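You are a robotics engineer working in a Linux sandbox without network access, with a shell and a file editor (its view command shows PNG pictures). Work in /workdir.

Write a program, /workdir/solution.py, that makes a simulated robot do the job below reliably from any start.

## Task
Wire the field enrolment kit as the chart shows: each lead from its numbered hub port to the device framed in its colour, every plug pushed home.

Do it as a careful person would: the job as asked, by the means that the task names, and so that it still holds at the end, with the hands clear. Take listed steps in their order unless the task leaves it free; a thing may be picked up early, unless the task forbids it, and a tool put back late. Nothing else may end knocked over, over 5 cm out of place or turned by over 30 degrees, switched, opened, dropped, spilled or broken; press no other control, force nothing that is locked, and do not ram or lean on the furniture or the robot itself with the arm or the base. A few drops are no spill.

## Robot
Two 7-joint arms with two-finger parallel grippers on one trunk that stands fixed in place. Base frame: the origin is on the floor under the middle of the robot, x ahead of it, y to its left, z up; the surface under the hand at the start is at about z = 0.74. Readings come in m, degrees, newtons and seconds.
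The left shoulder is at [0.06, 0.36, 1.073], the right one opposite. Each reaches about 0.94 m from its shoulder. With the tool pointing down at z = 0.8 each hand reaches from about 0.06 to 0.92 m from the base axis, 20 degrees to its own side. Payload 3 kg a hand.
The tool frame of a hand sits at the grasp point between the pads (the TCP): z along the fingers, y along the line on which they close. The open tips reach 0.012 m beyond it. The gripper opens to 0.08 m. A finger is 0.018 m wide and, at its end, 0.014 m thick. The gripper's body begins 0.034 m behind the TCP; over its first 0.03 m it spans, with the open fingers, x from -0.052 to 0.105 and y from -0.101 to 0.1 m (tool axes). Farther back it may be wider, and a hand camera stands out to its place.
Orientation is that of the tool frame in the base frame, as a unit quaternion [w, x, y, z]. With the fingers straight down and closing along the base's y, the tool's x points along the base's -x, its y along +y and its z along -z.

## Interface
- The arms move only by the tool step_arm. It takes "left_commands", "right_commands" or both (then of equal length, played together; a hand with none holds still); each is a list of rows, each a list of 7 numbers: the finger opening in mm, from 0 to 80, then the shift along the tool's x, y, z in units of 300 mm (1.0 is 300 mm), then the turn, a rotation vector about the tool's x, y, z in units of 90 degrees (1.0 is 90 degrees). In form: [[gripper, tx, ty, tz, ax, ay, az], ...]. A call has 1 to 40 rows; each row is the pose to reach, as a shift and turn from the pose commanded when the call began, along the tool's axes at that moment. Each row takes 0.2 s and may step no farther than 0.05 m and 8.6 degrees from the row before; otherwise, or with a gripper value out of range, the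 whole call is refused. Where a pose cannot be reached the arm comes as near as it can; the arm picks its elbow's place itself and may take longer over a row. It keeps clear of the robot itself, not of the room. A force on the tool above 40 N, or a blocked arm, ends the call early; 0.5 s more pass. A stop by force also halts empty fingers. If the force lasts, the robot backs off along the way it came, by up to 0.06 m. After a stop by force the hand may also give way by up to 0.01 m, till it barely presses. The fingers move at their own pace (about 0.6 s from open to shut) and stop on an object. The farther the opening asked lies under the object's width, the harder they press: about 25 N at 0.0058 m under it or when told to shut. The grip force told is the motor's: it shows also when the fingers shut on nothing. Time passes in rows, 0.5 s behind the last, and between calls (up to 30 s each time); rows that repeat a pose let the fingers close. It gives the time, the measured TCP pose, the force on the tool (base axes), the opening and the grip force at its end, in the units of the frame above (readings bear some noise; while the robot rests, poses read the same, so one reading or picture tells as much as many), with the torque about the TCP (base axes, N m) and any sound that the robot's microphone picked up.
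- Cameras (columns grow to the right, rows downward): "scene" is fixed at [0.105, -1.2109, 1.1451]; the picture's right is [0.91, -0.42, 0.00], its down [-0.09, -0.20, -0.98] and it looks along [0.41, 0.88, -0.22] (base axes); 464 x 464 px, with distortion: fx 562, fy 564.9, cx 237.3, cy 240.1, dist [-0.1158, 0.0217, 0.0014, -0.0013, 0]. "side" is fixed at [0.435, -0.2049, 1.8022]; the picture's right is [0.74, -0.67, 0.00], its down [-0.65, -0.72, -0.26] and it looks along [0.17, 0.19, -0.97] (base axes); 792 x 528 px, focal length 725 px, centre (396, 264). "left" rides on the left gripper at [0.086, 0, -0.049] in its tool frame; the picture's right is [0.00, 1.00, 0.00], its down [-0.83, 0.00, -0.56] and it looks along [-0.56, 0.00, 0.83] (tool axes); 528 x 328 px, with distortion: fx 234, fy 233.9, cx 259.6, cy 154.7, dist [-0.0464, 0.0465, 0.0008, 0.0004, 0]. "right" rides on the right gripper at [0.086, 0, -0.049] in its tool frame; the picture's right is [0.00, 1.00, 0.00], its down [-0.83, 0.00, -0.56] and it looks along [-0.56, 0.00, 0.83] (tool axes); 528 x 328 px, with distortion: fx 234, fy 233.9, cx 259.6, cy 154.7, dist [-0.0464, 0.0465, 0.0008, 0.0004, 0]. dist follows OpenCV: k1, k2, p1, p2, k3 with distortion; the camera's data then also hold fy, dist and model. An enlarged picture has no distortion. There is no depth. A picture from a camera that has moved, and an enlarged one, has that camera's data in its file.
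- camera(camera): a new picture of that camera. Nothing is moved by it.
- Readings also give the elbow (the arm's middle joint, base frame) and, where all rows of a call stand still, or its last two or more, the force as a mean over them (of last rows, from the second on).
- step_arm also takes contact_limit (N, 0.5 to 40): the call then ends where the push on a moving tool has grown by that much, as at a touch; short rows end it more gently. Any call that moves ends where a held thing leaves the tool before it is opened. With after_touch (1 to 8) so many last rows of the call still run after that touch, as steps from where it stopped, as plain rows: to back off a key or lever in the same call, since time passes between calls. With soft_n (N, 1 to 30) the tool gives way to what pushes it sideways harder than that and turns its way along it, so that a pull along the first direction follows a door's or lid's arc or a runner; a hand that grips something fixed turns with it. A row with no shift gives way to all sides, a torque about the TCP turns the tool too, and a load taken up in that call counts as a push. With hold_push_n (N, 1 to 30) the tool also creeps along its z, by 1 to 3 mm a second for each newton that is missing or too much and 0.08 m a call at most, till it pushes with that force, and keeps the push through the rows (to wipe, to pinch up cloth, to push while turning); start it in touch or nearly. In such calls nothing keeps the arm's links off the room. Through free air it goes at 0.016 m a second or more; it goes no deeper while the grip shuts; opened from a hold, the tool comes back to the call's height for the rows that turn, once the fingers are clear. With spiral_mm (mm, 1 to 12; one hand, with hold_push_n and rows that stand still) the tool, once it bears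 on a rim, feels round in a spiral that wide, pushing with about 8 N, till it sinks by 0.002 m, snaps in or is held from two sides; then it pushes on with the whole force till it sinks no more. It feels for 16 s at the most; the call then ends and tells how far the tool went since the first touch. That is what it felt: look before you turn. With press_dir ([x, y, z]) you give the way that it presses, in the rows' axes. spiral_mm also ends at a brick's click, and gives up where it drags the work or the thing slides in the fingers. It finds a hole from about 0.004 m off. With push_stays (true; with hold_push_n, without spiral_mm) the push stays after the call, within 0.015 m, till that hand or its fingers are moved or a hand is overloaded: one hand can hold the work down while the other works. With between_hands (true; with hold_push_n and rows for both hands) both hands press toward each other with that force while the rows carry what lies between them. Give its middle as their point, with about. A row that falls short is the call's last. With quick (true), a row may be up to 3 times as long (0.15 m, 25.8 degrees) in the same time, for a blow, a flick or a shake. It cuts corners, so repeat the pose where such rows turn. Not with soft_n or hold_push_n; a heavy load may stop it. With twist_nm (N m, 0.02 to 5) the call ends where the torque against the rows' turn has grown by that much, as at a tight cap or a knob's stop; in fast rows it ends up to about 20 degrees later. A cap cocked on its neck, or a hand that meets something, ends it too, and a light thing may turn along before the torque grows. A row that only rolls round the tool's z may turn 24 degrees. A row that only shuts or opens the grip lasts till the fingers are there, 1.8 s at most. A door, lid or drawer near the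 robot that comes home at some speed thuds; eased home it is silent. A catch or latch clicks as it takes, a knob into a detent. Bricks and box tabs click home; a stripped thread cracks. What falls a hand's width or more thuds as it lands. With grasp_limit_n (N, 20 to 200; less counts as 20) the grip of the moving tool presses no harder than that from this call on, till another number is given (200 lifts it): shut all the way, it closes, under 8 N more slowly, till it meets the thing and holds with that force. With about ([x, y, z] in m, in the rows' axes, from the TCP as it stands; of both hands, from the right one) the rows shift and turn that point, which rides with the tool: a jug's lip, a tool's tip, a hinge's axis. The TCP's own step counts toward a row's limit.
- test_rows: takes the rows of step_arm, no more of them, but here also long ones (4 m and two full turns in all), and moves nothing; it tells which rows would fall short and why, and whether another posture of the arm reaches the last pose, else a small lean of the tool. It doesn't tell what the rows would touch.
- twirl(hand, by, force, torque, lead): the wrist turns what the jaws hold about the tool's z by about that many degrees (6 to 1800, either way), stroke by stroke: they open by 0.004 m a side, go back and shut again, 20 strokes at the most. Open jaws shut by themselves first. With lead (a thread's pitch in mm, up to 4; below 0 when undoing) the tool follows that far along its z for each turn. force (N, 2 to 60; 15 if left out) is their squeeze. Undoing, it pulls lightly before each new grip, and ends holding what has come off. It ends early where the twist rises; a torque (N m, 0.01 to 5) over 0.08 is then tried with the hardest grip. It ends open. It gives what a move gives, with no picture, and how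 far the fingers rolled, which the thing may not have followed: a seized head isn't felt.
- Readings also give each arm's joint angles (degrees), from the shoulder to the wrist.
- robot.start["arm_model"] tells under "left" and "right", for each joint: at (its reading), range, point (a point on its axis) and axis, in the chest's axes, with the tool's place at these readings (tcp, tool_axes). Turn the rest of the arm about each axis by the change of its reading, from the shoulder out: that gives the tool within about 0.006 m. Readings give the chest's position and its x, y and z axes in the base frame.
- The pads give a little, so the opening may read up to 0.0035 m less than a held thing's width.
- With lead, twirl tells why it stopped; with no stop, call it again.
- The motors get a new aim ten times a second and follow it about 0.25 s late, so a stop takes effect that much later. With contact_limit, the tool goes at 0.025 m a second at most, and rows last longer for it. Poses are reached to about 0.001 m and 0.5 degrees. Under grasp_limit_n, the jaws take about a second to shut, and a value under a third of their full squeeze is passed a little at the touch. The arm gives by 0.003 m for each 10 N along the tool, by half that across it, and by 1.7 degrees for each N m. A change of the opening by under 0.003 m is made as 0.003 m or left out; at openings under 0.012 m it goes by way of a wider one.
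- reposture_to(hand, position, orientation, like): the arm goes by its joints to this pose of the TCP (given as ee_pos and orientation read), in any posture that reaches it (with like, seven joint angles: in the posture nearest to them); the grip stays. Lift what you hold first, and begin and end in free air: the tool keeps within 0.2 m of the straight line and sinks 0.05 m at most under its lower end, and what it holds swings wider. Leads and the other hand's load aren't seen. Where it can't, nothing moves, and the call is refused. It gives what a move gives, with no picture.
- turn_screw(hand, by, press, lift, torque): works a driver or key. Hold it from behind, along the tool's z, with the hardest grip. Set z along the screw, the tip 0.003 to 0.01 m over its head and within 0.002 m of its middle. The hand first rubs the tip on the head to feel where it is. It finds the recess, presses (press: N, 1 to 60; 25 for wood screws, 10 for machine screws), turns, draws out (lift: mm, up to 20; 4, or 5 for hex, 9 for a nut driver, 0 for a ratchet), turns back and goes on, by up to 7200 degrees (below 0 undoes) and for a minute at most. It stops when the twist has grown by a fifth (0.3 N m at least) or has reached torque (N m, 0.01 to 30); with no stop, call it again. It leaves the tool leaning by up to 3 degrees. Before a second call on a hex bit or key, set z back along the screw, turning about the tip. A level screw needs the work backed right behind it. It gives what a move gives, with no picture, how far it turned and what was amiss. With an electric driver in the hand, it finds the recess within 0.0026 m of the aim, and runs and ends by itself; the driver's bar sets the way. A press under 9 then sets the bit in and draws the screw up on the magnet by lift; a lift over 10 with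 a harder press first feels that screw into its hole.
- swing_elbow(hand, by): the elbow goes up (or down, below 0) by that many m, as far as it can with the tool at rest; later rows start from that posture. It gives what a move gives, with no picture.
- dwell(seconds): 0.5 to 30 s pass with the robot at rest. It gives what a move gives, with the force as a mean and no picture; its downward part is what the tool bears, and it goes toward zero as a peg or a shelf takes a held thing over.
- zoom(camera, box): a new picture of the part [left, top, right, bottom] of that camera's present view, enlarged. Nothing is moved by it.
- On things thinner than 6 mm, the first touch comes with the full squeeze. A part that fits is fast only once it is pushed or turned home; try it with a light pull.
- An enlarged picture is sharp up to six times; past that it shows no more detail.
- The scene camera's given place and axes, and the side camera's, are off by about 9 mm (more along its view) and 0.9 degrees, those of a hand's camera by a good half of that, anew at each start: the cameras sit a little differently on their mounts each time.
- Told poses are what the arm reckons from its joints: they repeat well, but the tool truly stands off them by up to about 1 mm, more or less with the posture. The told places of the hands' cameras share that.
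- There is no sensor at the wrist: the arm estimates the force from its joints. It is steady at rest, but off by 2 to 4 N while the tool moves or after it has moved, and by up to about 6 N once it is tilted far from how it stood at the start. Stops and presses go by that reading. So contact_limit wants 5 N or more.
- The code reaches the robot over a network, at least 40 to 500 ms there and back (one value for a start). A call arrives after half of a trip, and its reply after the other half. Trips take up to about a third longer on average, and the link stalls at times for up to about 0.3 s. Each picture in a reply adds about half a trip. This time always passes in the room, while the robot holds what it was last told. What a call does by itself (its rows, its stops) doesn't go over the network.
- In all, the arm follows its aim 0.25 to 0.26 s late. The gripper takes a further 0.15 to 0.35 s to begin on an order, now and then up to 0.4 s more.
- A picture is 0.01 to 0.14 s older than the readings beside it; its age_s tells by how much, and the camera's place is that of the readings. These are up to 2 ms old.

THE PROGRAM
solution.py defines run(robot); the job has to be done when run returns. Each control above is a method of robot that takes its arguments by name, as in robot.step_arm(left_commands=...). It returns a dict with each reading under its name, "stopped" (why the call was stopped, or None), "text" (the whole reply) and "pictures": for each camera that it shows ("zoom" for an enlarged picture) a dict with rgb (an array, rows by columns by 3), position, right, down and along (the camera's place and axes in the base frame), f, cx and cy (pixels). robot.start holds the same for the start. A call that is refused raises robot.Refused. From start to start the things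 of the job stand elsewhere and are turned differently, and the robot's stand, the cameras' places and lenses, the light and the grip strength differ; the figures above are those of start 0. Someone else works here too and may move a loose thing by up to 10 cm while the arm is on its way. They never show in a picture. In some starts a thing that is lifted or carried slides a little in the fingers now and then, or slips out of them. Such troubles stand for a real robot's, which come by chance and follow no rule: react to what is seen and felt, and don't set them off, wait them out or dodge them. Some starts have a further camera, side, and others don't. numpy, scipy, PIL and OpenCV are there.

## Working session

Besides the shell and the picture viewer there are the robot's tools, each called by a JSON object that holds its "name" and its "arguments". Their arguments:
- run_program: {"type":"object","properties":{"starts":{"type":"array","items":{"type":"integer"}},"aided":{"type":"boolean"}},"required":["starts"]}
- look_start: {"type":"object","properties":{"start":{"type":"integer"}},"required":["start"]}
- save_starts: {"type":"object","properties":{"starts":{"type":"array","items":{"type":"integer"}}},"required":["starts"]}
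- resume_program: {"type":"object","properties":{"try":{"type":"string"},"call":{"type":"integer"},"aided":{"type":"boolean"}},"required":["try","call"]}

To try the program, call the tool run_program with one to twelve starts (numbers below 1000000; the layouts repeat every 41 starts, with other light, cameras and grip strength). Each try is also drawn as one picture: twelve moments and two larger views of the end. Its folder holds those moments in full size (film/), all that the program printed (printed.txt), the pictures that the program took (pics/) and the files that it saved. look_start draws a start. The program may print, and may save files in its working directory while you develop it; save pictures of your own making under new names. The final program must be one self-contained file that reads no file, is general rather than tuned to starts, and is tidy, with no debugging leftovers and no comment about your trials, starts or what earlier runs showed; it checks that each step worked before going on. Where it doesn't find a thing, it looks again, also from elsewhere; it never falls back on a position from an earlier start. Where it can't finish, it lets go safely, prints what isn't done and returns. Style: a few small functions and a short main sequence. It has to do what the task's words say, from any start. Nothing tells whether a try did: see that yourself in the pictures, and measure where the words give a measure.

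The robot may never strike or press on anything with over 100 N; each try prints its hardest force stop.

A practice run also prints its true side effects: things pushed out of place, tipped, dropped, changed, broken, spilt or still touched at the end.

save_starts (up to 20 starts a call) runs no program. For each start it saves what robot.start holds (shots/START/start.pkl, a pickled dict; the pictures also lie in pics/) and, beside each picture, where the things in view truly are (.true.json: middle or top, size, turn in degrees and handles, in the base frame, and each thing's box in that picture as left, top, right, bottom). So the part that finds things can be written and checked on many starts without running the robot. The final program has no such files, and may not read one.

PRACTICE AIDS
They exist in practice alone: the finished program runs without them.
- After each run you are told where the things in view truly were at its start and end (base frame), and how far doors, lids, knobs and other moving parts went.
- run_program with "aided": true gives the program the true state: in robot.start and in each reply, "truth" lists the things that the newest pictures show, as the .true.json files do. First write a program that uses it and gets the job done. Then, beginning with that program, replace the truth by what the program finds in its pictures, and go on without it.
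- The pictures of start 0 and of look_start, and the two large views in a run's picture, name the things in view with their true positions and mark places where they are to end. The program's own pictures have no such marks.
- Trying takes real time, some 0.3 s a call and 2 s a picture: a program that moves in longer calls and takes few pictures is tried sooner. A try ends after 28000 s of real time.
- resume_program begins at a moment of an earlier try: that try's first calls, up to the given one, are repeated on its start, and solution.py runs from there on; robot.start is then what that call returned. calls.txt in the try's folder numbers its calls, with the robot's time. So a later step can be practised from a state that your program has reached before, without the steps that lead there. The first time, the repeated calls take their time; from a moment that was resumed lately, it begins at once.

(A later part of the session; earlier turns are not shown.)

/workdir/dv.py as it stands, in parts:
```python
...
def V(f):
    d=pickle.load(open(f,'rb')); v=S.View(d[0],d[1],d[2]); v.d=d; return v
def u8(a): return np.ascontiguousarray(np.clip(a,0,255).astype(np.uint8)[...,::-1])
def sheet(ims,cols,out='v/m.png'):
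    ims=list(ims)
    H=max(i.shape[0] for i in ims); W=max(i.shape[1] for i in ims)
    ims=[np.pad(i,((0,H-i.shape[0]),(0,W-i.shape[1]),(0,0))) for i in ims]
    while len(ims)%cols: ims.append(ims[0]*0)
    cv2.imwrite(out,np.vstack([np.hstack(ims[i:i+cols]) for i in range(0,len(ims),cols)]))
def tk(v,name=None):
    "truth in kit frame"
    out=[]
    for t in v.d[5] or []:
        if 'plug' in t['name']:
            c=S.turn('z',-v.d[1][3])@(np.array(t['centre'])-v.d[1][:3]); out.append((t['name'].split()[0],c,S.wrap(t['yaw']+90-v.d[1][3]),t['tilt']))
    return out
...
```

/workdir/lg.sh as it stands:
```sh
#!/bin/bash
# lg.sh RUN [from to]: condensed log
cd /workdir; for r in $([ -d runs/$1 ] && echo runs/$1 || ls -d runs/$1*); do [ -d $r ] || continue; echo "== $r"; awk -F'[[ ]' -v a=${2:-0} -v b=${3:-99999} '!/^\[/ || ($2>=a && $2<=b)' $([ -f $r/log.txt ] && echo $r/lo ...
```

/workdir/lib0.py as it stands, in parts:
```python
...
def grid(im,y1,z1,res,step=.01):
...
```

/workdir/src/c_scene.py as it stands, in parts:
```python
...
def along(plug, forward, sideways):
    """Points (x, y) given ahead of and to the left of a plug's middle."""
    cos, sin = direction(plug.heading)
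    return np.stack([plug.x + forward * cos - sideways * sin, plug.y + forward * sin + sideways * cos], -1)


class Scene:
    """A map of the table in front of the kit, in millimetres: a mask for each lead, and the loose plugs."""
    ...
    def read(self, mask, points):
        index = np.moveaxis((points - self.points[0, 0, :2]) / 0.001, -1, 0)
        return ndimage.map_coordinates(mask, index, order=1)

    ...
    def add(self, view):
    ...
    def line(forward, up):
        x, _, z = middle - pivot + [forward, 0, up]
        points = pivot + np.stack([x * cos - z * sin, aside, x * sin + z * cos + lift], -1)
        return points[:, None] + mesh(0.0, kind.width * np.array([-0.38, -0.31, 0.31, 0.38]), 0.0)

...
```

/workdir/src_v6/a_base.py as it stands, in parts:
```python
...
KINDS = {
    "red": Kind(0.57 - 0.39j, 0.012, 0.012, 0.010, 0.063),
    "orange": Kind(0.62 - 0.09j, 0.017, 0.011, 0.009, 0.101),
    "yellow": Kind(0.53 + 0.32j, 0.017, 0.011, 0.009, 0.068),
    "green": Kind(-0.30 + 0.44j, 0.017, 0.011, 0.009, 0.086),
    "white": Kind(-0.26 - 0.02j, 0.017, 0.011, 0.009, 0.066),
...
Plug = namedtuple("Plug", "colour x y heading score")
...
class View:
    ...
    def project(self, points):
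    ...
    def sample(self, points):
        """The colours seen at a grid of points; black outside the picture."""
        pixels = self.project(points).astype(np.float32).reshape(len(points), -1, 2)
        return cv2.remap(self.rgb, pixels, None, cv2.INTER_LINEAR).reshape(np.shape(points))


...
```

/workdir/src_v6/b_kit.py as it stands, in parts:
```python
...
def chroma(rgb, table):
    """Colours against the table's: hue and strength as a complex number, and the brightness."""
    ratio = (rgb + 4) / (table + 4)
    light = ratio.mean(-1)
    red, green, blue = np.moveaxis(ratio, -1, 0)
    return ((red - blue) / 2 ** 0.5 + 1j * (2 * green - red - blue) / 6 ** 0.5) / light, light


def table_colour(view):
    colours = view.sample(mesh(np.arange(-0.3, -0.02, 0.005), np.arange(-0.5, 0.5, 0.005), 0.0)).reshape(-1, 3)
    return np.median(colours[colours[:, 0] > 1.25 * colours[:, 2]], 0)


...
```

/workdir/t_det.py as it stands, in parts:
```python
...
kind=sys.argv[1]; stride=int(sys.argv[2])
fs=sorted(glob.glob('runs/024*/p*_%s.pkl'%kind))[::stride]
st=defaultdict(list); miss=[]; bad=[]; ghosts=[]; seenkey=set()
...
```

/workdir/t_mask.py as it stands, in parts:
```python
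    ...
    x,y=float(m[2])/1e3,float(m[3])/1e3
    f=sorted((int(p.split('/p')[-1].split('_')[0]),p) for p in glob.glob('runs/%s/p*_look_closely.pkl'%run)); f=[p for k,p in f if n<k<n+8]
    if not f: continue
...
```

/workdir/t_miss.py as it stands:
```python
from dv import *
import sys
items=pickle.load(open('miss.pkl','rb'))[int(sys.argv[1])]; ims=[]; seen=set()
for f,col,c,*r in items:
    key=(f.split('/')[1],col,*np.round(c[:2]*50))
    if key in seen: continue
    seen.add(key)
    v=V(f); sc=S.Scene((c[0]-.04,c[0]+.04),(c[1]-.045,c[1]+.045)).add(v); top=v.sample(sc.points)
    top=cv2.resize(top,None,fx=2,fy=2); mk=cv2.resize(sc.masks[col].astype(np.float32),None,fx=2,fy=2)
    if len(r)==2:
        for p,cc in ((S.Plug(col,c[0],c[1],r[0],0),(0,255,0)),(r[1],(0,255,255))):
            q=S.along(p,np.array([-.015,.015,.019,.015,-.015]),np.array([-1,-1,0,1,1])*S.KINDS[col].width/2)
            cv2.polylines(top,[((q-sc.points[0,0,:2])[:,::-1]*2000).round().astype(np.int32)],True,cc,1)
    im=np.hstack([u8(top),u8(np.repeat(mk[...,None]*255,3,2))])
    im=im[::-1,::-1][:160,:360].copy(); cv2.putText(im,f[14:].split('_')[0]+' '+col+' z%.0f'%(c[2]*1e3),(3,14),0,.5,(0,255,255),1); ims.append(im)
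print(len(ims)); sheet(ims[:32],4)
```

```bash
cd /workdir && W=190 ./lg.sh 025_start12 463 480; W=190 ./lg.sh 025_start12 515 532;  W=190 ./lg.sh 025_start37 538 562; W=190 ./lg.sh 025_start37 674 691; W=190 ./lg.sh 025_start2 308 322; W=190 ./lg.sh 025_start2 354 380; python3 ends.py 0.7 025_start12:463 025_start12:480 025_start37:538 025_start37:674 025_start2:308 025_start37:483
```

```text
== runs/025_start12
[463 1707] survey -> 6: ora(-138 -93 -70 0.71) ^ora13
[463 1707] handle whi(-111 -181 -103 0.81) device r (-109.3 -175.2 17.8 -103 14 0) b6 s0 c0.36 
[465 1712] look_closely -> r (-110.9 -178.4 14.8 75 14 0) b3 s180 c1.54
[468 1722] r to (-110.9 -178.4 14.8 75 14 0) at (-111.2 -177.9 14.7 75.1 13.8 -0.2) F [-1. -0. 2.] op 21.7 
[469 1728] r to (-111 -178.2 14.8) at (-110.9 -178.6 14.5 75.1 14.1 0.3) F [-2. 1. 1.] op 16.2 
[469 1728] pick -> ok
[469 1728] lay_down whi(-111 -181 -103 0.81)
[469 1729] free_spot -> ('(-117.5 -387 14.5 80 14.1 0)', False)
[470 1783] r to (-117.5 -387 44.5 80 14.1 0) at (-114.6 -304 44.2 78.6 14.6 0.1) F [2. 5. 1.] op 16.2 STOP
[471 1796] r to (-114.6 -304 14.5) at (-113.8 -303.6 28.1 78.7 14.3 -0.1) F [-1. 3. 2.] op 16.2 STOP
[476 1832] > stopped in row 4 (right hand): the force on the tool passed its limit at 53 N (the readings are from after the stop); the commanded pose is now the me
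[476 1832] r to (-165 -250 280 0 -15 0) at (-122.3 -275.5 131.1 68.4 10.3 2.6) F [ 4. 11. -7.] op 31.6 STOP
[477 1836] > heard: pop
[477 1836] > stopped in row 4 (right hand): the force on the tool passed its limit at 54 N (the readings are from after the stop); the commanded pose is now the me
[477 1836] r to (-200 -275.5 270 0 0 0) at (-133 -265.6 157.5 61.8 10 3.3) F [-2. 1. 1.] op 31.6 STOP
[478 1842] > stopped (right hand): the force on the tool passed its limit at 52 N (the readings are from after the stop); the commanded pose is now the measured on
[478 1842] unwind right J[-18,28,25,117,-2,36,-63] J[-14,9,21,128,-1,41,-34]
[480 1847] survey -> 7: whi(-104 -307 -93 0.92) blu(-121 -309 -45 0.76) ora(-133 -133 105 0.72) yel(-163 -294 -40 0.75) ^ora11 ^whi18
[480 1847] handle yel(-163 -294 -40 0.75) device r (-170.3 -287.6 17.8 -40 14 0) b10 s0 c0.23 
== runs/025_start12
[515 2007] survey -> 6: gre(-291 196 45 0.95) blu(-143 -316 -49 0.97) ora(-146 -120 108 0.76) whi(-155 -245 -108 0.79) ^ora10
[515 2007] handle whi(-155 -245 -108 0.79) device r (-152.8 -239.6 17.8 -108 14 0) b6 s0 c0.19 
[517 2011] look_closely -> r (-137 -185.7 14.3 74.7 14 0) b60 s180 c1.52
[520 2017] r to (-137 -185.7 14.3 74.7 14 0) at (-136.6 -185.7 14.5 74.8 13.8 -0.1) F [-1. -1. 0.] op 10.4 
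[521 2019] r to (-136.8 -185.7 14.4) at (-136.8 -185.9 14.2 74.8 13.8 -0.1) F [-0. -0. 1.] op 2.9 
[521 2019] pick -> ok
[521 2019] lay_down whi(-155 -245 -108 0.79)
[521 2020] free_spot -> ('(-215.6 -300.9 14.2 80 13.8 0)', False)
[522 2051] r to (-215.6 -300.9 44.2 80 13.8 0) at (-192.8 -269 45.1 78.9 14.1 -0.6) F [ 4. 6. -0.] op 2.9 STOP
[523 2063] r to (-192.8 -269 14.2) at (-191.1 -267.7 20.8 79.1 14.3 -0.5) F [3. 4. 1.] op 2.9 STOP
[528 2087] > stopped in row 4 (right hand): the force on the tool passed its limit at 52 N (the readings are from after the stop); the commanded pose is now the me
[528 2087] r to (-165 -250 280 0 -15 0) at (-176 -254.6 137.7 68.6 10.9 0.1) F [ 9. 6. -5.] op 16.8 STOP
[530 2093] unwind right J[-52,34,59,128,-36,34,-37] J[0,-22,0,142,0,60,0]
[532 2096] survey -> 6: blu(-174 -383 -57 0.97) ora(-187 -135 109 0.76) whi(-189 -326 -93 0.92) pur(-199 -375 -61 0.99) ^ora10
[532 2096] handle whi(-189 -326 -93 0.92) device r (-188.1 -316.3 17.8 -93 14 0) b10 s0 c0.42 
== runs/025_start37
[538 2035] survey -> 2: 
[538 2035] handle pur(-111 -209 -71 0.76) device r (-114.3 -199.2 18.8 -71 28 0) b10 s0 c1.63 
[540 2038] look_closely -> r (-145.6 -122.7 14.3 113.7 14 0) b92 s180 c1.68
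[544 2049] > right hand out of reach, approached as far as the arm can: row 7 (row 7: joint 7 at its end (1 is at the shoulder); short by 0.001 m and 5 degrees)
[544 2049] r to (-145.6 -122.7 14.3 113.7 14 0) at (-144.5 -122.3 21.8 -52.9 14.2 0.1) F [0. 1. 2.] op 10.3 
[545 2050] > right hand out of reach, approached as far as the arm can: row 1 (row 1: joint 7 at its end (1 is at the shoulder); short by 0.026 m and 0 degrees)
[545 2050] pick -> MISS
[546 2051] > right hand out of reach, approached as far as the arm can: row 1 (row 1: joint 7 at its end (1 is at the shoulder); short by 0.032 m and 0 degrees)
[547 2054] > right hand out of reach, approached as far as the arm can: row 1 (row 1: joint 7 at its end (1 is at the shoulder); short by 0.039 m and 0 degrees)
[548 2063] > stopped (right hand): the force on the tool passed its limit at 55 N (the readings are from after the stop); the commanded pose is now the measured on
[548 2063] unwind right J[-40,41,62,149,-90,48,-208] J[-25,20,41,145,-58,53,-134]
[549 2069] > stopped in row 3 (right hand): the force on the tool passed its limit at 58 N (the readings are from after the stop); the commanded pose is now the me
[549 2069] r to (-165 -250 280 0 -15 0) at (-99.7 -242.3 98.5 -155 16.3 27.2) F [ 4. 16. -7.] op 76.8 STOP
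[553 2101] > right hand out of reach, approached as far as the arm can: row 14 (row 14: joint 7 at its end (1 is at the shoulder); short by 0.014 m and 9 degrees
[553 2101] > heard: pop
[554 2102] > right hand out of reach, approached as far as the arm can: row 2 (row 2: joint 7 at its end (1 is at the shoulder); short by 0.013 m and 8 degrees)
[555 2105] unwind right J[107,-81,-81,154,-89,79,-209] J[0,-22,0,142,0,61,0]
[562 2118] survey -> 3: yel(-60 -224 54 0.84) pur(-102 -204 -76 1.00) ^yel10
[562 2118] handle yel(-60 -224 54 0.84) device l (-67.2 -219 20.5 -36 25 0) b0 s-90 c1.27 
== runs/025_start37
[674 2459] survey -> 2: 
[674 2459] handle pur(-102 -202 -73 0.97) device r (-103.4 -196.6 17.8 -73 14 0) b6 s0 c1.18 
[676 2462] look_closely -> r (-109.5 -205.4 20.5 14 14 0) b0 s90 c1.07
[679 2472] r to (-109.5 -205.4 20.5 14 14 0) at (-109.6 -205.1 20.8 14.1 14 -0.1) F [-1. -0. 1.] op 37.2 
[680 2477] r to (-109.5 -205.2 20.6) at (-109.6 -205.4 21 14.1 14 -0.1) F [-1. -1. 2.] op 28.9 
[680 2477] pick -> ok
[680 2477] lay_down pur(-102 -202 -73 0.97)
[680 2478] free_spot -> ('(-124.7 -347 21 17 14 0)', False)
[681 2513] r to (-124.7 -347 51 17 14 0) at (-115.4 -270.3 50.8 16.2 14.3 0.2) F [2. 6. 0.] op 28.9 STOP
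[682 2524] r to (-115.4 -270.3 21) at (-115.9 -270.3 21.4 16.1 14.3 -0) F [2. 7. 2.] op 28.9 
[687 2559] > stopped in row 3 (right hand): the force on the tool passed its limit at 59 N (the readings are from after the stop); the commanded pose is now the me
[687 2559] r to (-165 -250 280 0 -15 0) at (-93.9 -252.4 109.9 17.1 12.6 -1.2) F [ 3. 12. -7.] op 71.1 STOP
[688 2564] > stopped in row 3 (right hand): the force on the tool passed its limit at 49 N (the readings are from after the stop); the commanded pose is now the me
[688 2564] r to (-200 -252.4 270 0 0 0) at (-98.1 -242.7 139.1 19.5 11.8 0.8) F [ 3. 12. -11.] op 72.6 STOP
[689 2571] > heard: pop
[689 2571] > stopped (right hand): the force on the tool passed its limit at 47 N (the readings are from after the stop); the commanded pose is now the measured on
[689 2571] unwind right J[-1,0,12,166,10,1,-17] J[5,-9,5,160,17,22,-21]
[691 2576] survey -> 3: yel(-44 -199 64 0.78) pur(-107 -245 -82 0.83)
[691 2576] handle pur(-107 -245 -82 0.83) device r (-108.2 -239.2 17.8 -82 14 0) b6 s0 c1.31 
== runs/025_start2
[308 917] survey -> 5: red(-92 430 51 1.00)
[308 918] handle whi(-27 -338 -101 0.85) device r (-35.7 -336 20.5 -11 25 0) b0 s90 c0.88 
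[310 921] look_closely -> r (-36.8 -334 20.5 -16 25 0) b0 s90 c0.88
[313 924] r to (-36.8 -334 20.5 -16 25 0) at (-37.1 -333.5 21 -15.8 25 -0.1) F [ 0. -1. -1.] op 37.5 
[314 926] r to (-36.9 -333.8 20.7) at (-37.2 -333.5 21 -15.8 25 -0.1) F [ 0. -1. -1.] op 28.5 
[314 926] pick -> ok
[314 926] lay_down whi(-27 -338 -101 0.85)
[314 926] free_spot -> ('(-126.4 -328.5 21 -10 25 0)', False)
[315 928] > stopped in row 1 (right hand): the force on the tool passed its limit at 57 N (the readings are from after the stop); the commanded pose is now the me
[315 928] r to (-126.4 -328.5 51 -10 25 0) at (-37.2 -333.4 21.4 -15.8 25 -0) F [ 2. -0. -2.] op 0 STOP
[316 930] r to (-37.2 -333.4 21) at (-37.4 -333.5 21.4 -15.8 25 -0.1) F [ 2. -0. -2.] op 0 
[322 937] survey -> 5: whi(-16 -335 -100 0.90)
[322 937] handle whi(-16 -335 -100 0.90) device r (-24.4 -333.5 20.5 -10 25 0) b0 s90 c1.23 
== runs/025_start2
[354 1019] survey -> 5: whi(-150 -354 -117 0.95)
[354 1019] handle whi(-150 -354 -117 0.95) device r (-147.6 -348.3 14.8 -117 14 0) b6 s0 c-0.00 
[356 1023] look_closely -> r (-143.5 -357.7 20.5 152 25 0) b0 s-90 c1.15
[358 1031] > right hand out of reach, approached as far as the arm can: row 16 (row 16: joint 7 at its end (1 is at the shoulder); short by 0.002 m and 7 degrees
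[359 1032] > right hand out of reach, approached as far as the arm can: row 1 (row 1: joint 7 at its end (1 is at the shoulder); short by 0.025 m and 0 degrees)
[359 1032] pick -> MISS
[362 1035] > right hand out of reach, approached as far as the arm can: row 1 (row 1: joint 7 at its end (1 is at the shoulder); short by 0.034 m and 0 degrees)
[363 1036] > right hand out of reach, approached as far as the arm can: row 1 (row 1: joint 7 at its end (1 is at the shoulder); short by 0.029 m and 0 degrees)
[364 1039] unwind right J[-63,58,70,132,-90,76,-209] J[0,-22,0,142,0,61,0]
[366 1042] survey -> 5: 
[366 1042] handle whi(-150 -353 -117 0.95) device r (-147.6 -347.7 14.8 -117 14 0) b6 s0 c-0.00 
[368 1045] look_closely -> r (-150.2 -352.4 14.8 61 14 0) b3 s180 c1.19
[371 1051] r to (-150.2 -352.4 14.8 61 14 0) at (-149.8 -352.6 15 61 14.2 0.1) F [-1. 1. -2.] op 21.7 
[372 1053] r to (-150.1 -352.4 14.9) at (-149.7 -352.5 15.2 61 13.9 -0) F [-0. 0. -0.] op 16.1 
[372 1053] pick -> ok
[372 1053] lay_down whi(-150 -353 -117 0.95)
[372 1054] free_spot -> ('(-126.5 -372 15.2 80 13.9 0)', False)
[373 1063] r to (-126.5 -372 45.2 80 13.9 0) at (-126.8 -372.3 45.7 79.6 13.7 0.1) F [-1. -1. -2.] op 16.1 
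[374 1070] r to (-126.6 -372.1 15.2) at (-126.2 -372.4 15.4 80 13.8 0.1) F [-0. 0. 0.] op 16.1 
[380 1079] survey -> 5: blu(-63 -366 -84 0.97) whi(-125 -374 -100 0.93)
[380 1079] handle whi(-125 -374 -100 0.93) device r (-123.6 -367.8 14.8 -100 14 0) b6 s0 c-0.01 
```

View /workdir/v/m.png

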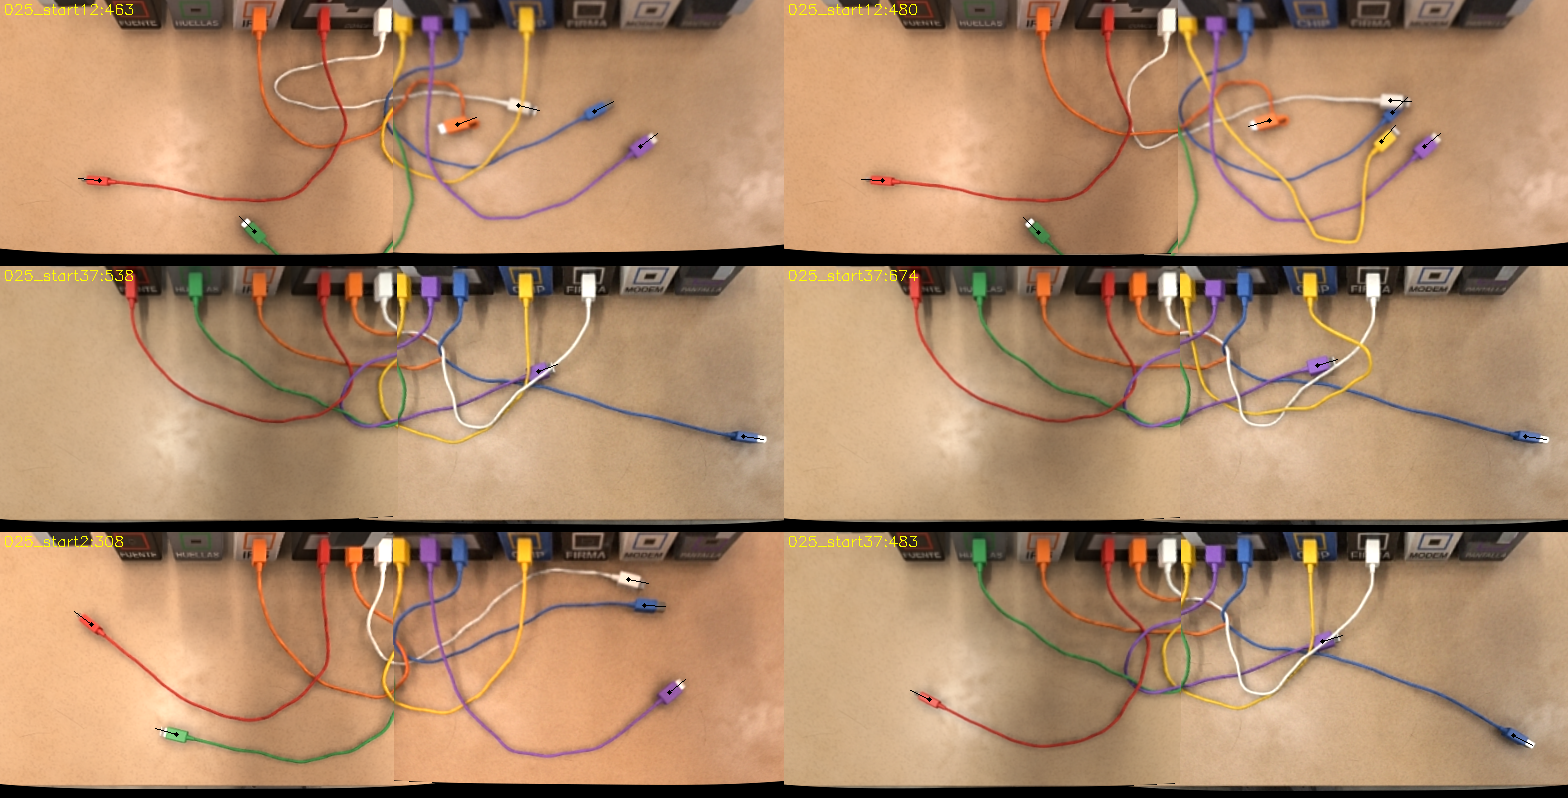

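```bash
cd /workdir && for b in 02; do python3 sm.py "$b*" "side" | grep -B1 -E "rolled" | grep -v '^--' | cut -c1-90 | grep -v "^== " | awk '{print substr($2,1,3)}' | sort | uniq -c; done; python3 sm.py "024*" rolled | cut -c1-100 | grep -E "blu|==" | head -30; cat > t_cl.py <<'E'
"close looks: picture + fitted plugs"
from dv import *
import sys
ims=[]
for a in sys.argv[1:]:
    run,n=a.split(':'); num=lambda f:int(f.split('/')[-1][1:].split('_')[0])
    f=min([p for p in glob.glob('runs/%s/p*_look_closely.pkl'%run) if num(p)>=int(n)],key=num); v=V(f)
    c0=v.origin-v.axes[:,2]*v.origin[2]/v.axes[2,2]
    sc=S.Scene((max(c0[0]-.14,-.37),min(c0[0]+.14,-.002)),(c0[1]-.14,c0[1]+.14)).add(v); im=u8(v.rgb)
    for p in sc.plugs:
        q=S.along(p,np.array([-.015,.015,.019,.015,-.015]),np.array([-1,-1,0,1,1])*S.KINDS[p.colour].width/2)
        cv2.polylines(im,[v.project(np.c_[q,np.full(5,.006)]).round().astype(np.int32)],True,(0,255,0),1)
    print(f,[(p.colour,round(p.x*1e3),round(p.y*1e3),round(p.heading),round(p.score,2)) for p in sc.plugs])
    im=np.ascontiguousarray(im[::-1,::-1]); cv2.putText(im,a,(3,14),0,.5,(0,255,255),1); ims.append(im[:, 60:-60])
sheet(ims,4)
E
python3 t_cl.py 025_start37:446 025_start37:466 025_start37:495 025_start37:770 025_start37:829 025_start37:846 025_start2:354 025_start2:366 025_start12:515 025_start12:140 025_start8:132 025_start37:538
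```

```text
     11 blu
      1 gre
     21 ora
      6 yel
== runs/024_start1 67 attempts; real 4213 s
== runs/024_start10 63 attempts; real 4203 s
== runs/024_start11 82 attempts; real 3950 s
== runs/024_start13 59 attempts; real 3155 s
== runs/024_start16 70 attempts; real 2400 s
== runs/024_start25 20 attempts; real 2185 s
   431 blu(-110 -288 -139) dev r b3 s180 c1.17  lay(side) rolled0.0
== runs/024_start28 84 attempts; real 3372 s
== runs/024_start3 70 attempts; real 3355 s
== runs/024_start37 55 attempts; real 3419 s
== runs/024_start39 78 attempts; real 3505 s
== runs/024_start4 0 attempts; real 83 s
== runs/024_start5 47 attempts; real 3613 s
runs/025_start37/p448_look_closely.pkl [('blue', -138, -391, -92, np.float32(1.0))]
runs/025_start37/p468_look_closely.pkl [('blue', -193, -497, -96, np.float32(1.0))]
runs/025_start37/p497_look_closely.pkl [('blue', -250, -481, -119, np.float32(0.9)), ('blue', -191, -610, 3, np.float32(0.79))]
runs/025_start37/p772_look_closely.pkl [('blue', -203, -491, -103, np.float32(1.0)), ('purple', -116, -393, 105, np.float32(0.66))]
runs/025_start37/p831_look_closely.pkl [('blue', -245, -484, -118, np.float32(0.99)), ('purple', -117, -396, 100, np.float32(0.8))]
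runs/025_start37/p848_look_closely.pkl [('blue', -190, -505, -98, np.float32(1.0)), ('purple', -120, -408, -72, np.float32(0.84))]
runs/025_start2/p356_look_closely.pkl [('purple', -190, -398, -50, np.float32(1.0)), ('blue', -65, -362, -91, np.float32(1.0)), ('white', -152, -354, -119, np.float32(0.96))]
runs/025_start2/p368_look_closely.pkl [('purple', -190, -398, -50, np.float32(1.0)), ('blue', -65, -363, -92, np.float32(0.99)), ('white', -151, -354, -118, np.float32(0.96))]
runs/025_start12/p517_look_closely.pkl [('blue', -144, -315, -52, np.float32(0.89)), ('white', -155, -243, -106, np.float32(0.8))]
runs/025_start12/p142_look_closely.pkl [('yellow', -165, -235, -89, np.float32(1.0)), ('red', -190, -157, -87, np.float32(0.98))]
runs/025_start8/p134_look_closely.pkl [('yellow', -150, -266, -90, np.float32(1.0)), ('purple', -219, -274, -91, np.float32(1.0)), ('red', -175, -156, -88, np.float32(0.99)), ('orange', -121, -193, -87, np.float32(0.7))]
runs/025_start37/p540_look_closely.pkl [('purple', -111, -208, -70, np.float32(0.76))]
```

View /workdir/v/m.png

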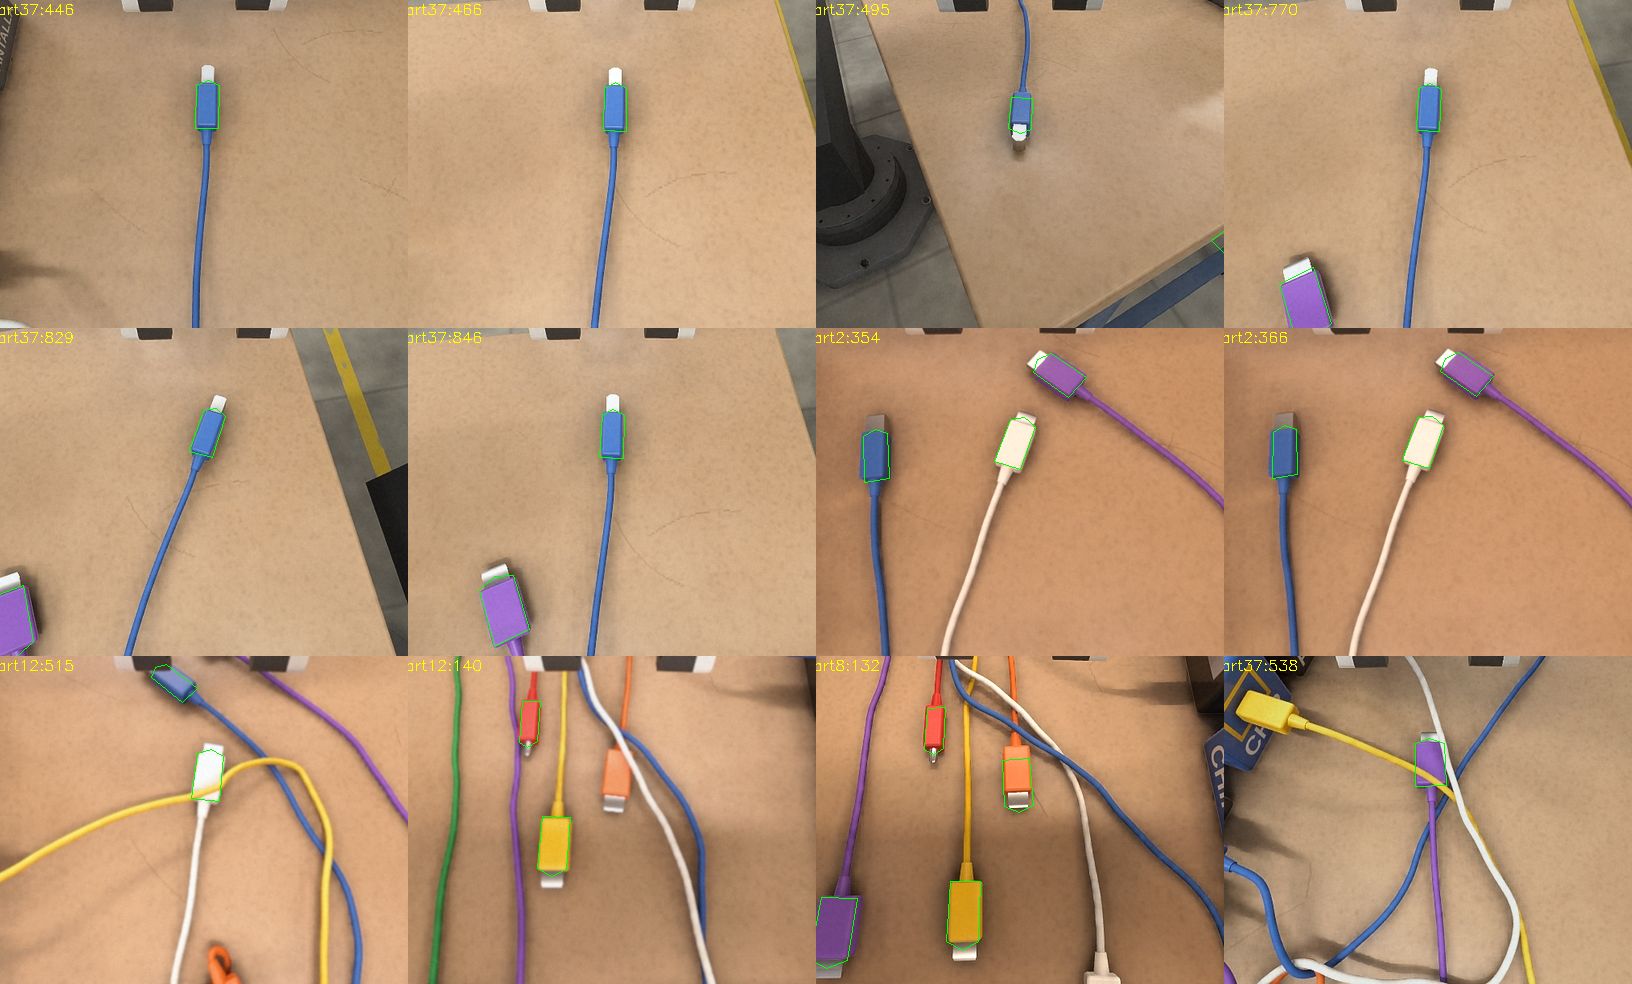

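```bash
cd /workdir && sed -i "s#runs/024\*/p#runs/02[45]*/p#" t_det.py && time python3 t_det.py look_closely 1 && python3 t_miss.py 0 && cp v/m.png v/m0.png && python3 t_miss.py 2
```

```text
white   n=97 miss=0  med [ 1.28 -0.14 -0.    0.95]  p90 [3.15 2.02 3.   0.11]  bad(>2.5mm|10deg)=18
orange  n=133 miss=4  med [ 0.12 -0.22  0.    0.99]  p90 [3.04 1.62 5.2  0.19]  bad(>2.5mm|10deg)=22
red     n=75 miss=0  med [ 0.59  0.1  -0.    0.98]  p90 [2.34 1.09 2.01 0.14]  bad(>2.5mm|10deg)=7
yellow  n=81 miss=0  med [ 0.38 -0.   -0.    1.  ]  p90 [1.51 1.42 3.01 0.07]  bad(>2.5mm|10deg)=2
green   n=49 miss=0  med [ 1.27 -0.15  0.    1.  ]  p90 [1.17 1.07 2.   0.02]  bad(>2.5mm|10deg)=1
ghosts 11 [('red', np.float32(0.66)), ('orange', np.float32(0.86)), ('orange', np.float32(0.84)), ('orange', np.float32(0.94)), ('orange', np.float32(0.86)), ('orange', np.float32(0.93)), ('orange', np.float32(0.92)), ('orange', np.float32(0.9)), ('orange', np.float32(0.93)), ('orange', np.float32(0.6)), ('red', np.float32(0.65))]
3
55
real	0m59.076s
user	0m56.262s
sys	0m1.085s
```

View /workdir/v/m0.png

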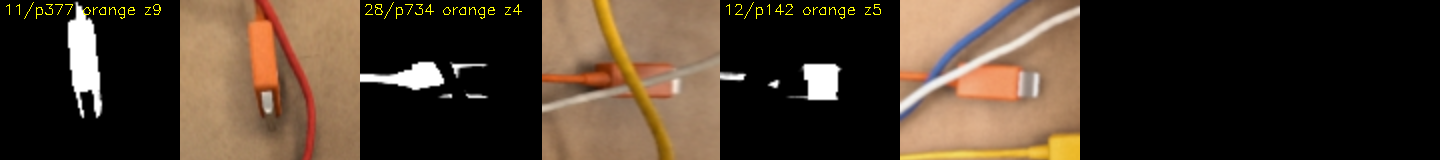

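View /workdir/v/m.png

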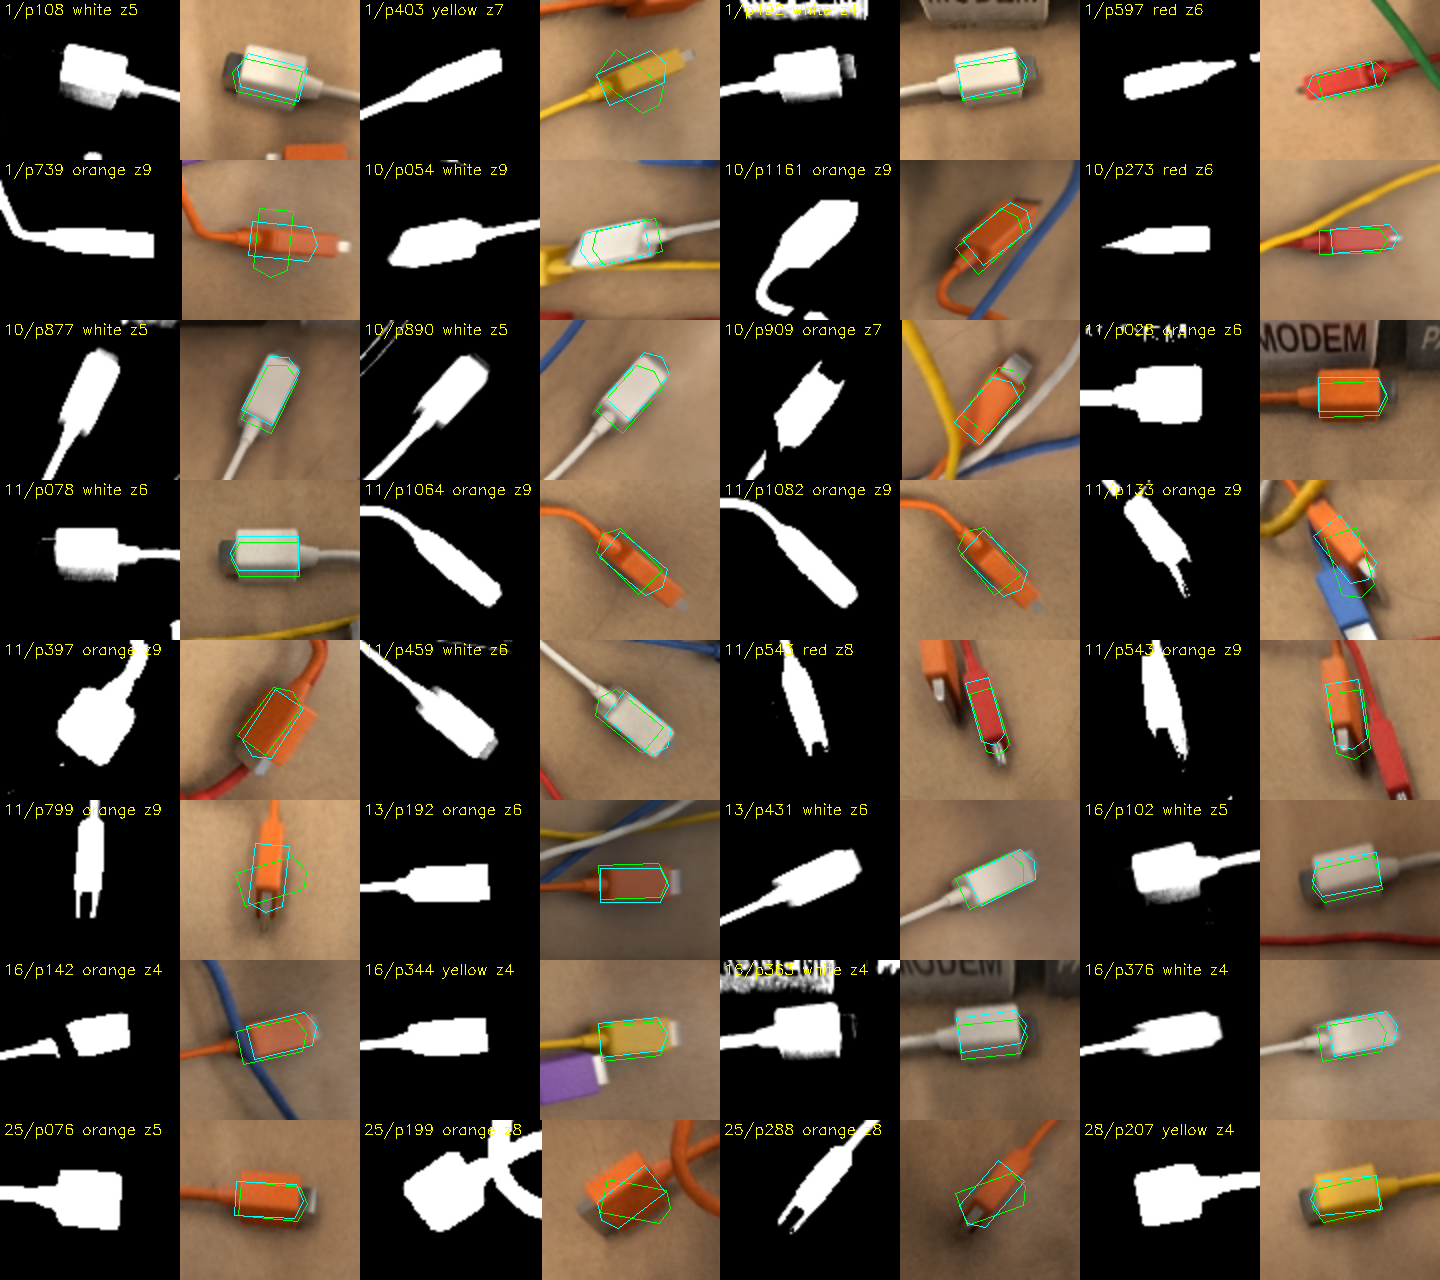

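```bash
cd /workdir && cat > t_gl.py <<'E'
from dv import *
import matplotlib; matplotlib.use('Agg'); import matplotlib.pyplot as plt
fs=sorted(glob.glob('runs/025*/p*_look_closely.pkl'))+sorted(glob.glob('runs/025*/p*_survey.pkl'))[::3]
P={k:[] for k in ('red','orange','yellow')}; T=[]
for f in fs:
    v=V(f); tab=S.table_colour(v)
    for col,c,yaw,tilt in tk(v):
        if col in P and c[2]<.0065 and np.linalg.norm(c-v.origin)<.36:
            q=S.along(S.Plug(col,c[0],c[1],yaw,0),np.linspace(-.01,.01,5)[:,None],np.array([-.002,.002]))
            rgb=v.sample(np.concatenate([q,np.full((5,2,1),.011)],-1))
            if rgb.min()>0:
                t,l=S.chroma(rgb,tab); P[col].append(np.median(t.real)+1j*np.median(t.imag))
                q=S.along(S.Plug(col,c[0],c[1],yaw,0),np.linspace(.035,.05,5)[:,None],np.array([-.002,.002])); rgb=v.sample(np.concatenate([q,np.full((5,2,1),.0)],-1))
                if rgb.min()>0: t,l=S.chroma(rgb,tab); T.append(np.median(t.real)+1j*np.median(t.imag))
plt.figure(figsize=(11,8))
T=np.array(T); plt.plot(T.real,T.imag,'.',c='k',ms=2)
for k,a in P.items():
    a=np.array(a); plt.plot(a.real,a.imag,'.',c=k if k!='yellow' else 'y',ms=3)
w=S.KINDS['white'].tint
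for k in P: t=S.KINDS[k].tint; plt.plot([w.real,t.real],[w.imag,t.imag],'k',lw=.5)
for f,c in (('runs/025_start12/p142_look_closely.pkl',None),('runs/025_start8/p134_look_closely.pkl',None)):
    v=V(f); col,c,yaw,_=min([t for t in tk(v) if t[0]=='orange'],key=lambda t:t[1][1])
    q=S.along(S.Plug(col,c[0],c[1],yaw,0),np.linspace(-.012,.012,7)[:,None],np.array([0.]))
    t,l=S.chroma(v.sample(np.concatenate([q,np.full((7,1,1),.011)],-1)),S.table_colour(v)); print(t.round(2).ravel(),l.round(2).ravel()); plt.plot(t.real,t.imag,'b+-')
plt.grid(); plt.axis([-.4,.9,-.6,.5]); plt.savefig('v/m.png',dpi=90)
E
python3 t_gl.py
```

```text
Traceback (most recent call last):
  File "/workdir/t_gl.py", line 2, in <module>
    import matplotlib; matplotlib.use('Agg'); import matplotlib.pyplot as plt
    ^^^^^^^^^^^^^^^^^
ModuleNotFoundError: No module named 'matplotlib'
```

View /workdir/v/m.png

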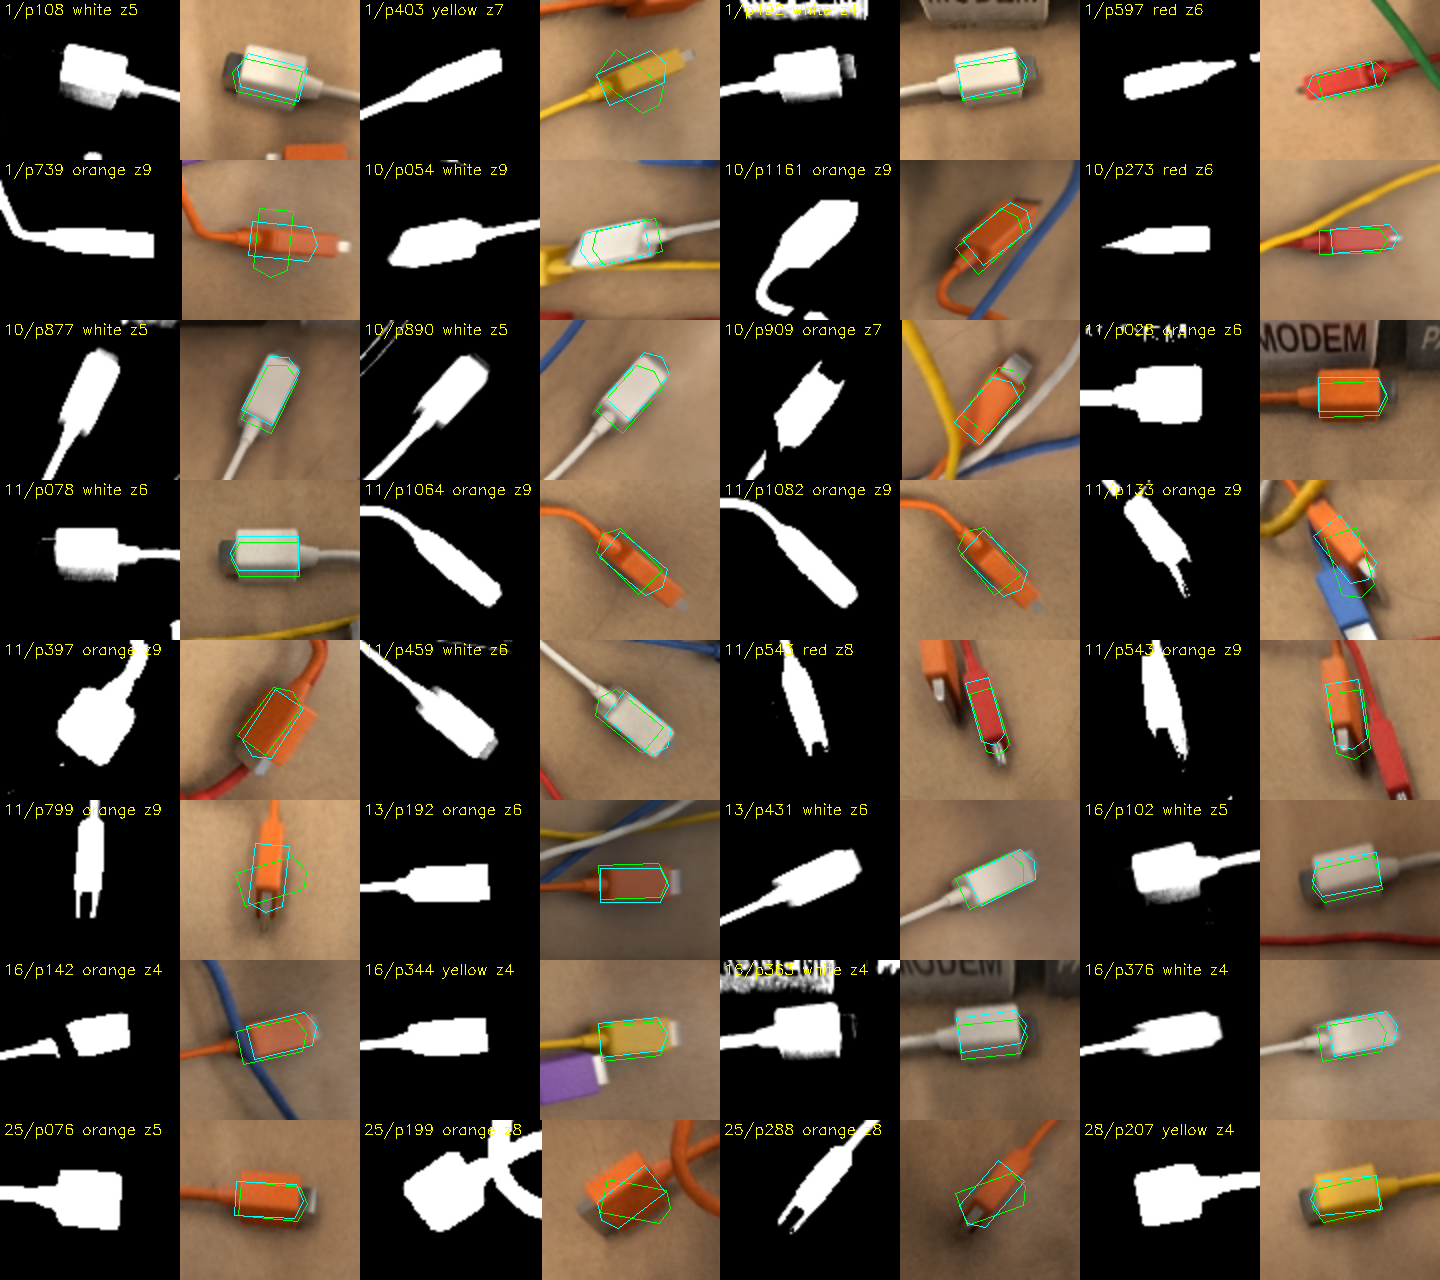

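```bash
cd /workdir && python3 - <<'E'
s=open('t_gl.py').read().replace("import matplotlib; matplotlib.use('Agg'); import matplotlib.pyplot as plt\n","")
s=s[:s.index('plt.figure')]+'''
im=np.full((550,750,3),255,np.uint8); px=lambda z:(int((z.real+.4)*560),int((.45-z.imag)*560))
for g in np.arange(-.6,.9,.1): cv2.line(im,px(g-1j),px(g+1j),(225,)*3); cv2.line(im,px(-1+1j*g),px(1+1j*g),(225,)*3)
for t in T: cv2.circle(im,px(t),1,(0,0,0),-1)
for k,a in P.items():
    for t in a: cv2.circle(im,px(t),2,dict(red=(0,0,255),orange=(0,140,255),yellow=(0,190,190))[k],-1)
    cv2.line(im,px(S.KINDS['white'].tint),px(S.KINDS[k].tint),(90,90,90))
cv2.circle(im,px(0j),int(.17*560),(255,0,0))
for f in ('runs/025_start12/p142_look_closely.pkl','runs/025_start8/p134_look_closely.pkl'):
    v=V(f); col,c,yaw,_=min([t for t in tk(v) if t[0]=='orange'],key=lambda t:t[1][1])
    q=S.along(S.Plug(col,c[0],c[1],yaw,0),np.linspace(-.012,.012,7)[:,None],np.array([0.]))
    t,l=S.chroma(v.sample(np.concatenate([q,np.full((7,1,1),.011)],-1)),S.table_colour(v)); print(t.round(2).ravel(),l.round(2).ravel())
    for z in t.ravel(): cv2.drawMarker(im,px(z),(255,0,0),0,8)
cv2.imwrite('v/m.png',im)
'''
open('t_gl.py','w').write(s)
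E
python3 t_gl.py
```

```text
[0.18-0.08j 0.13-0.05j 0.11-0.04j 0.16-0.05j 0.19-0.06j 0.19-0.05j
 0.19-0.04j] [1.04 1.14 1.14 1.12 1.08 1.1  1.09]
[0.1 -0.03j 0.14-0.05j 0.19-0.05j 0.27-0.06j 0.29-0.07j 0.31-0.07j
 0.3 -0.06j] [1.32 1.26 1.23 1.18 1.17 1.14 1.15]
```

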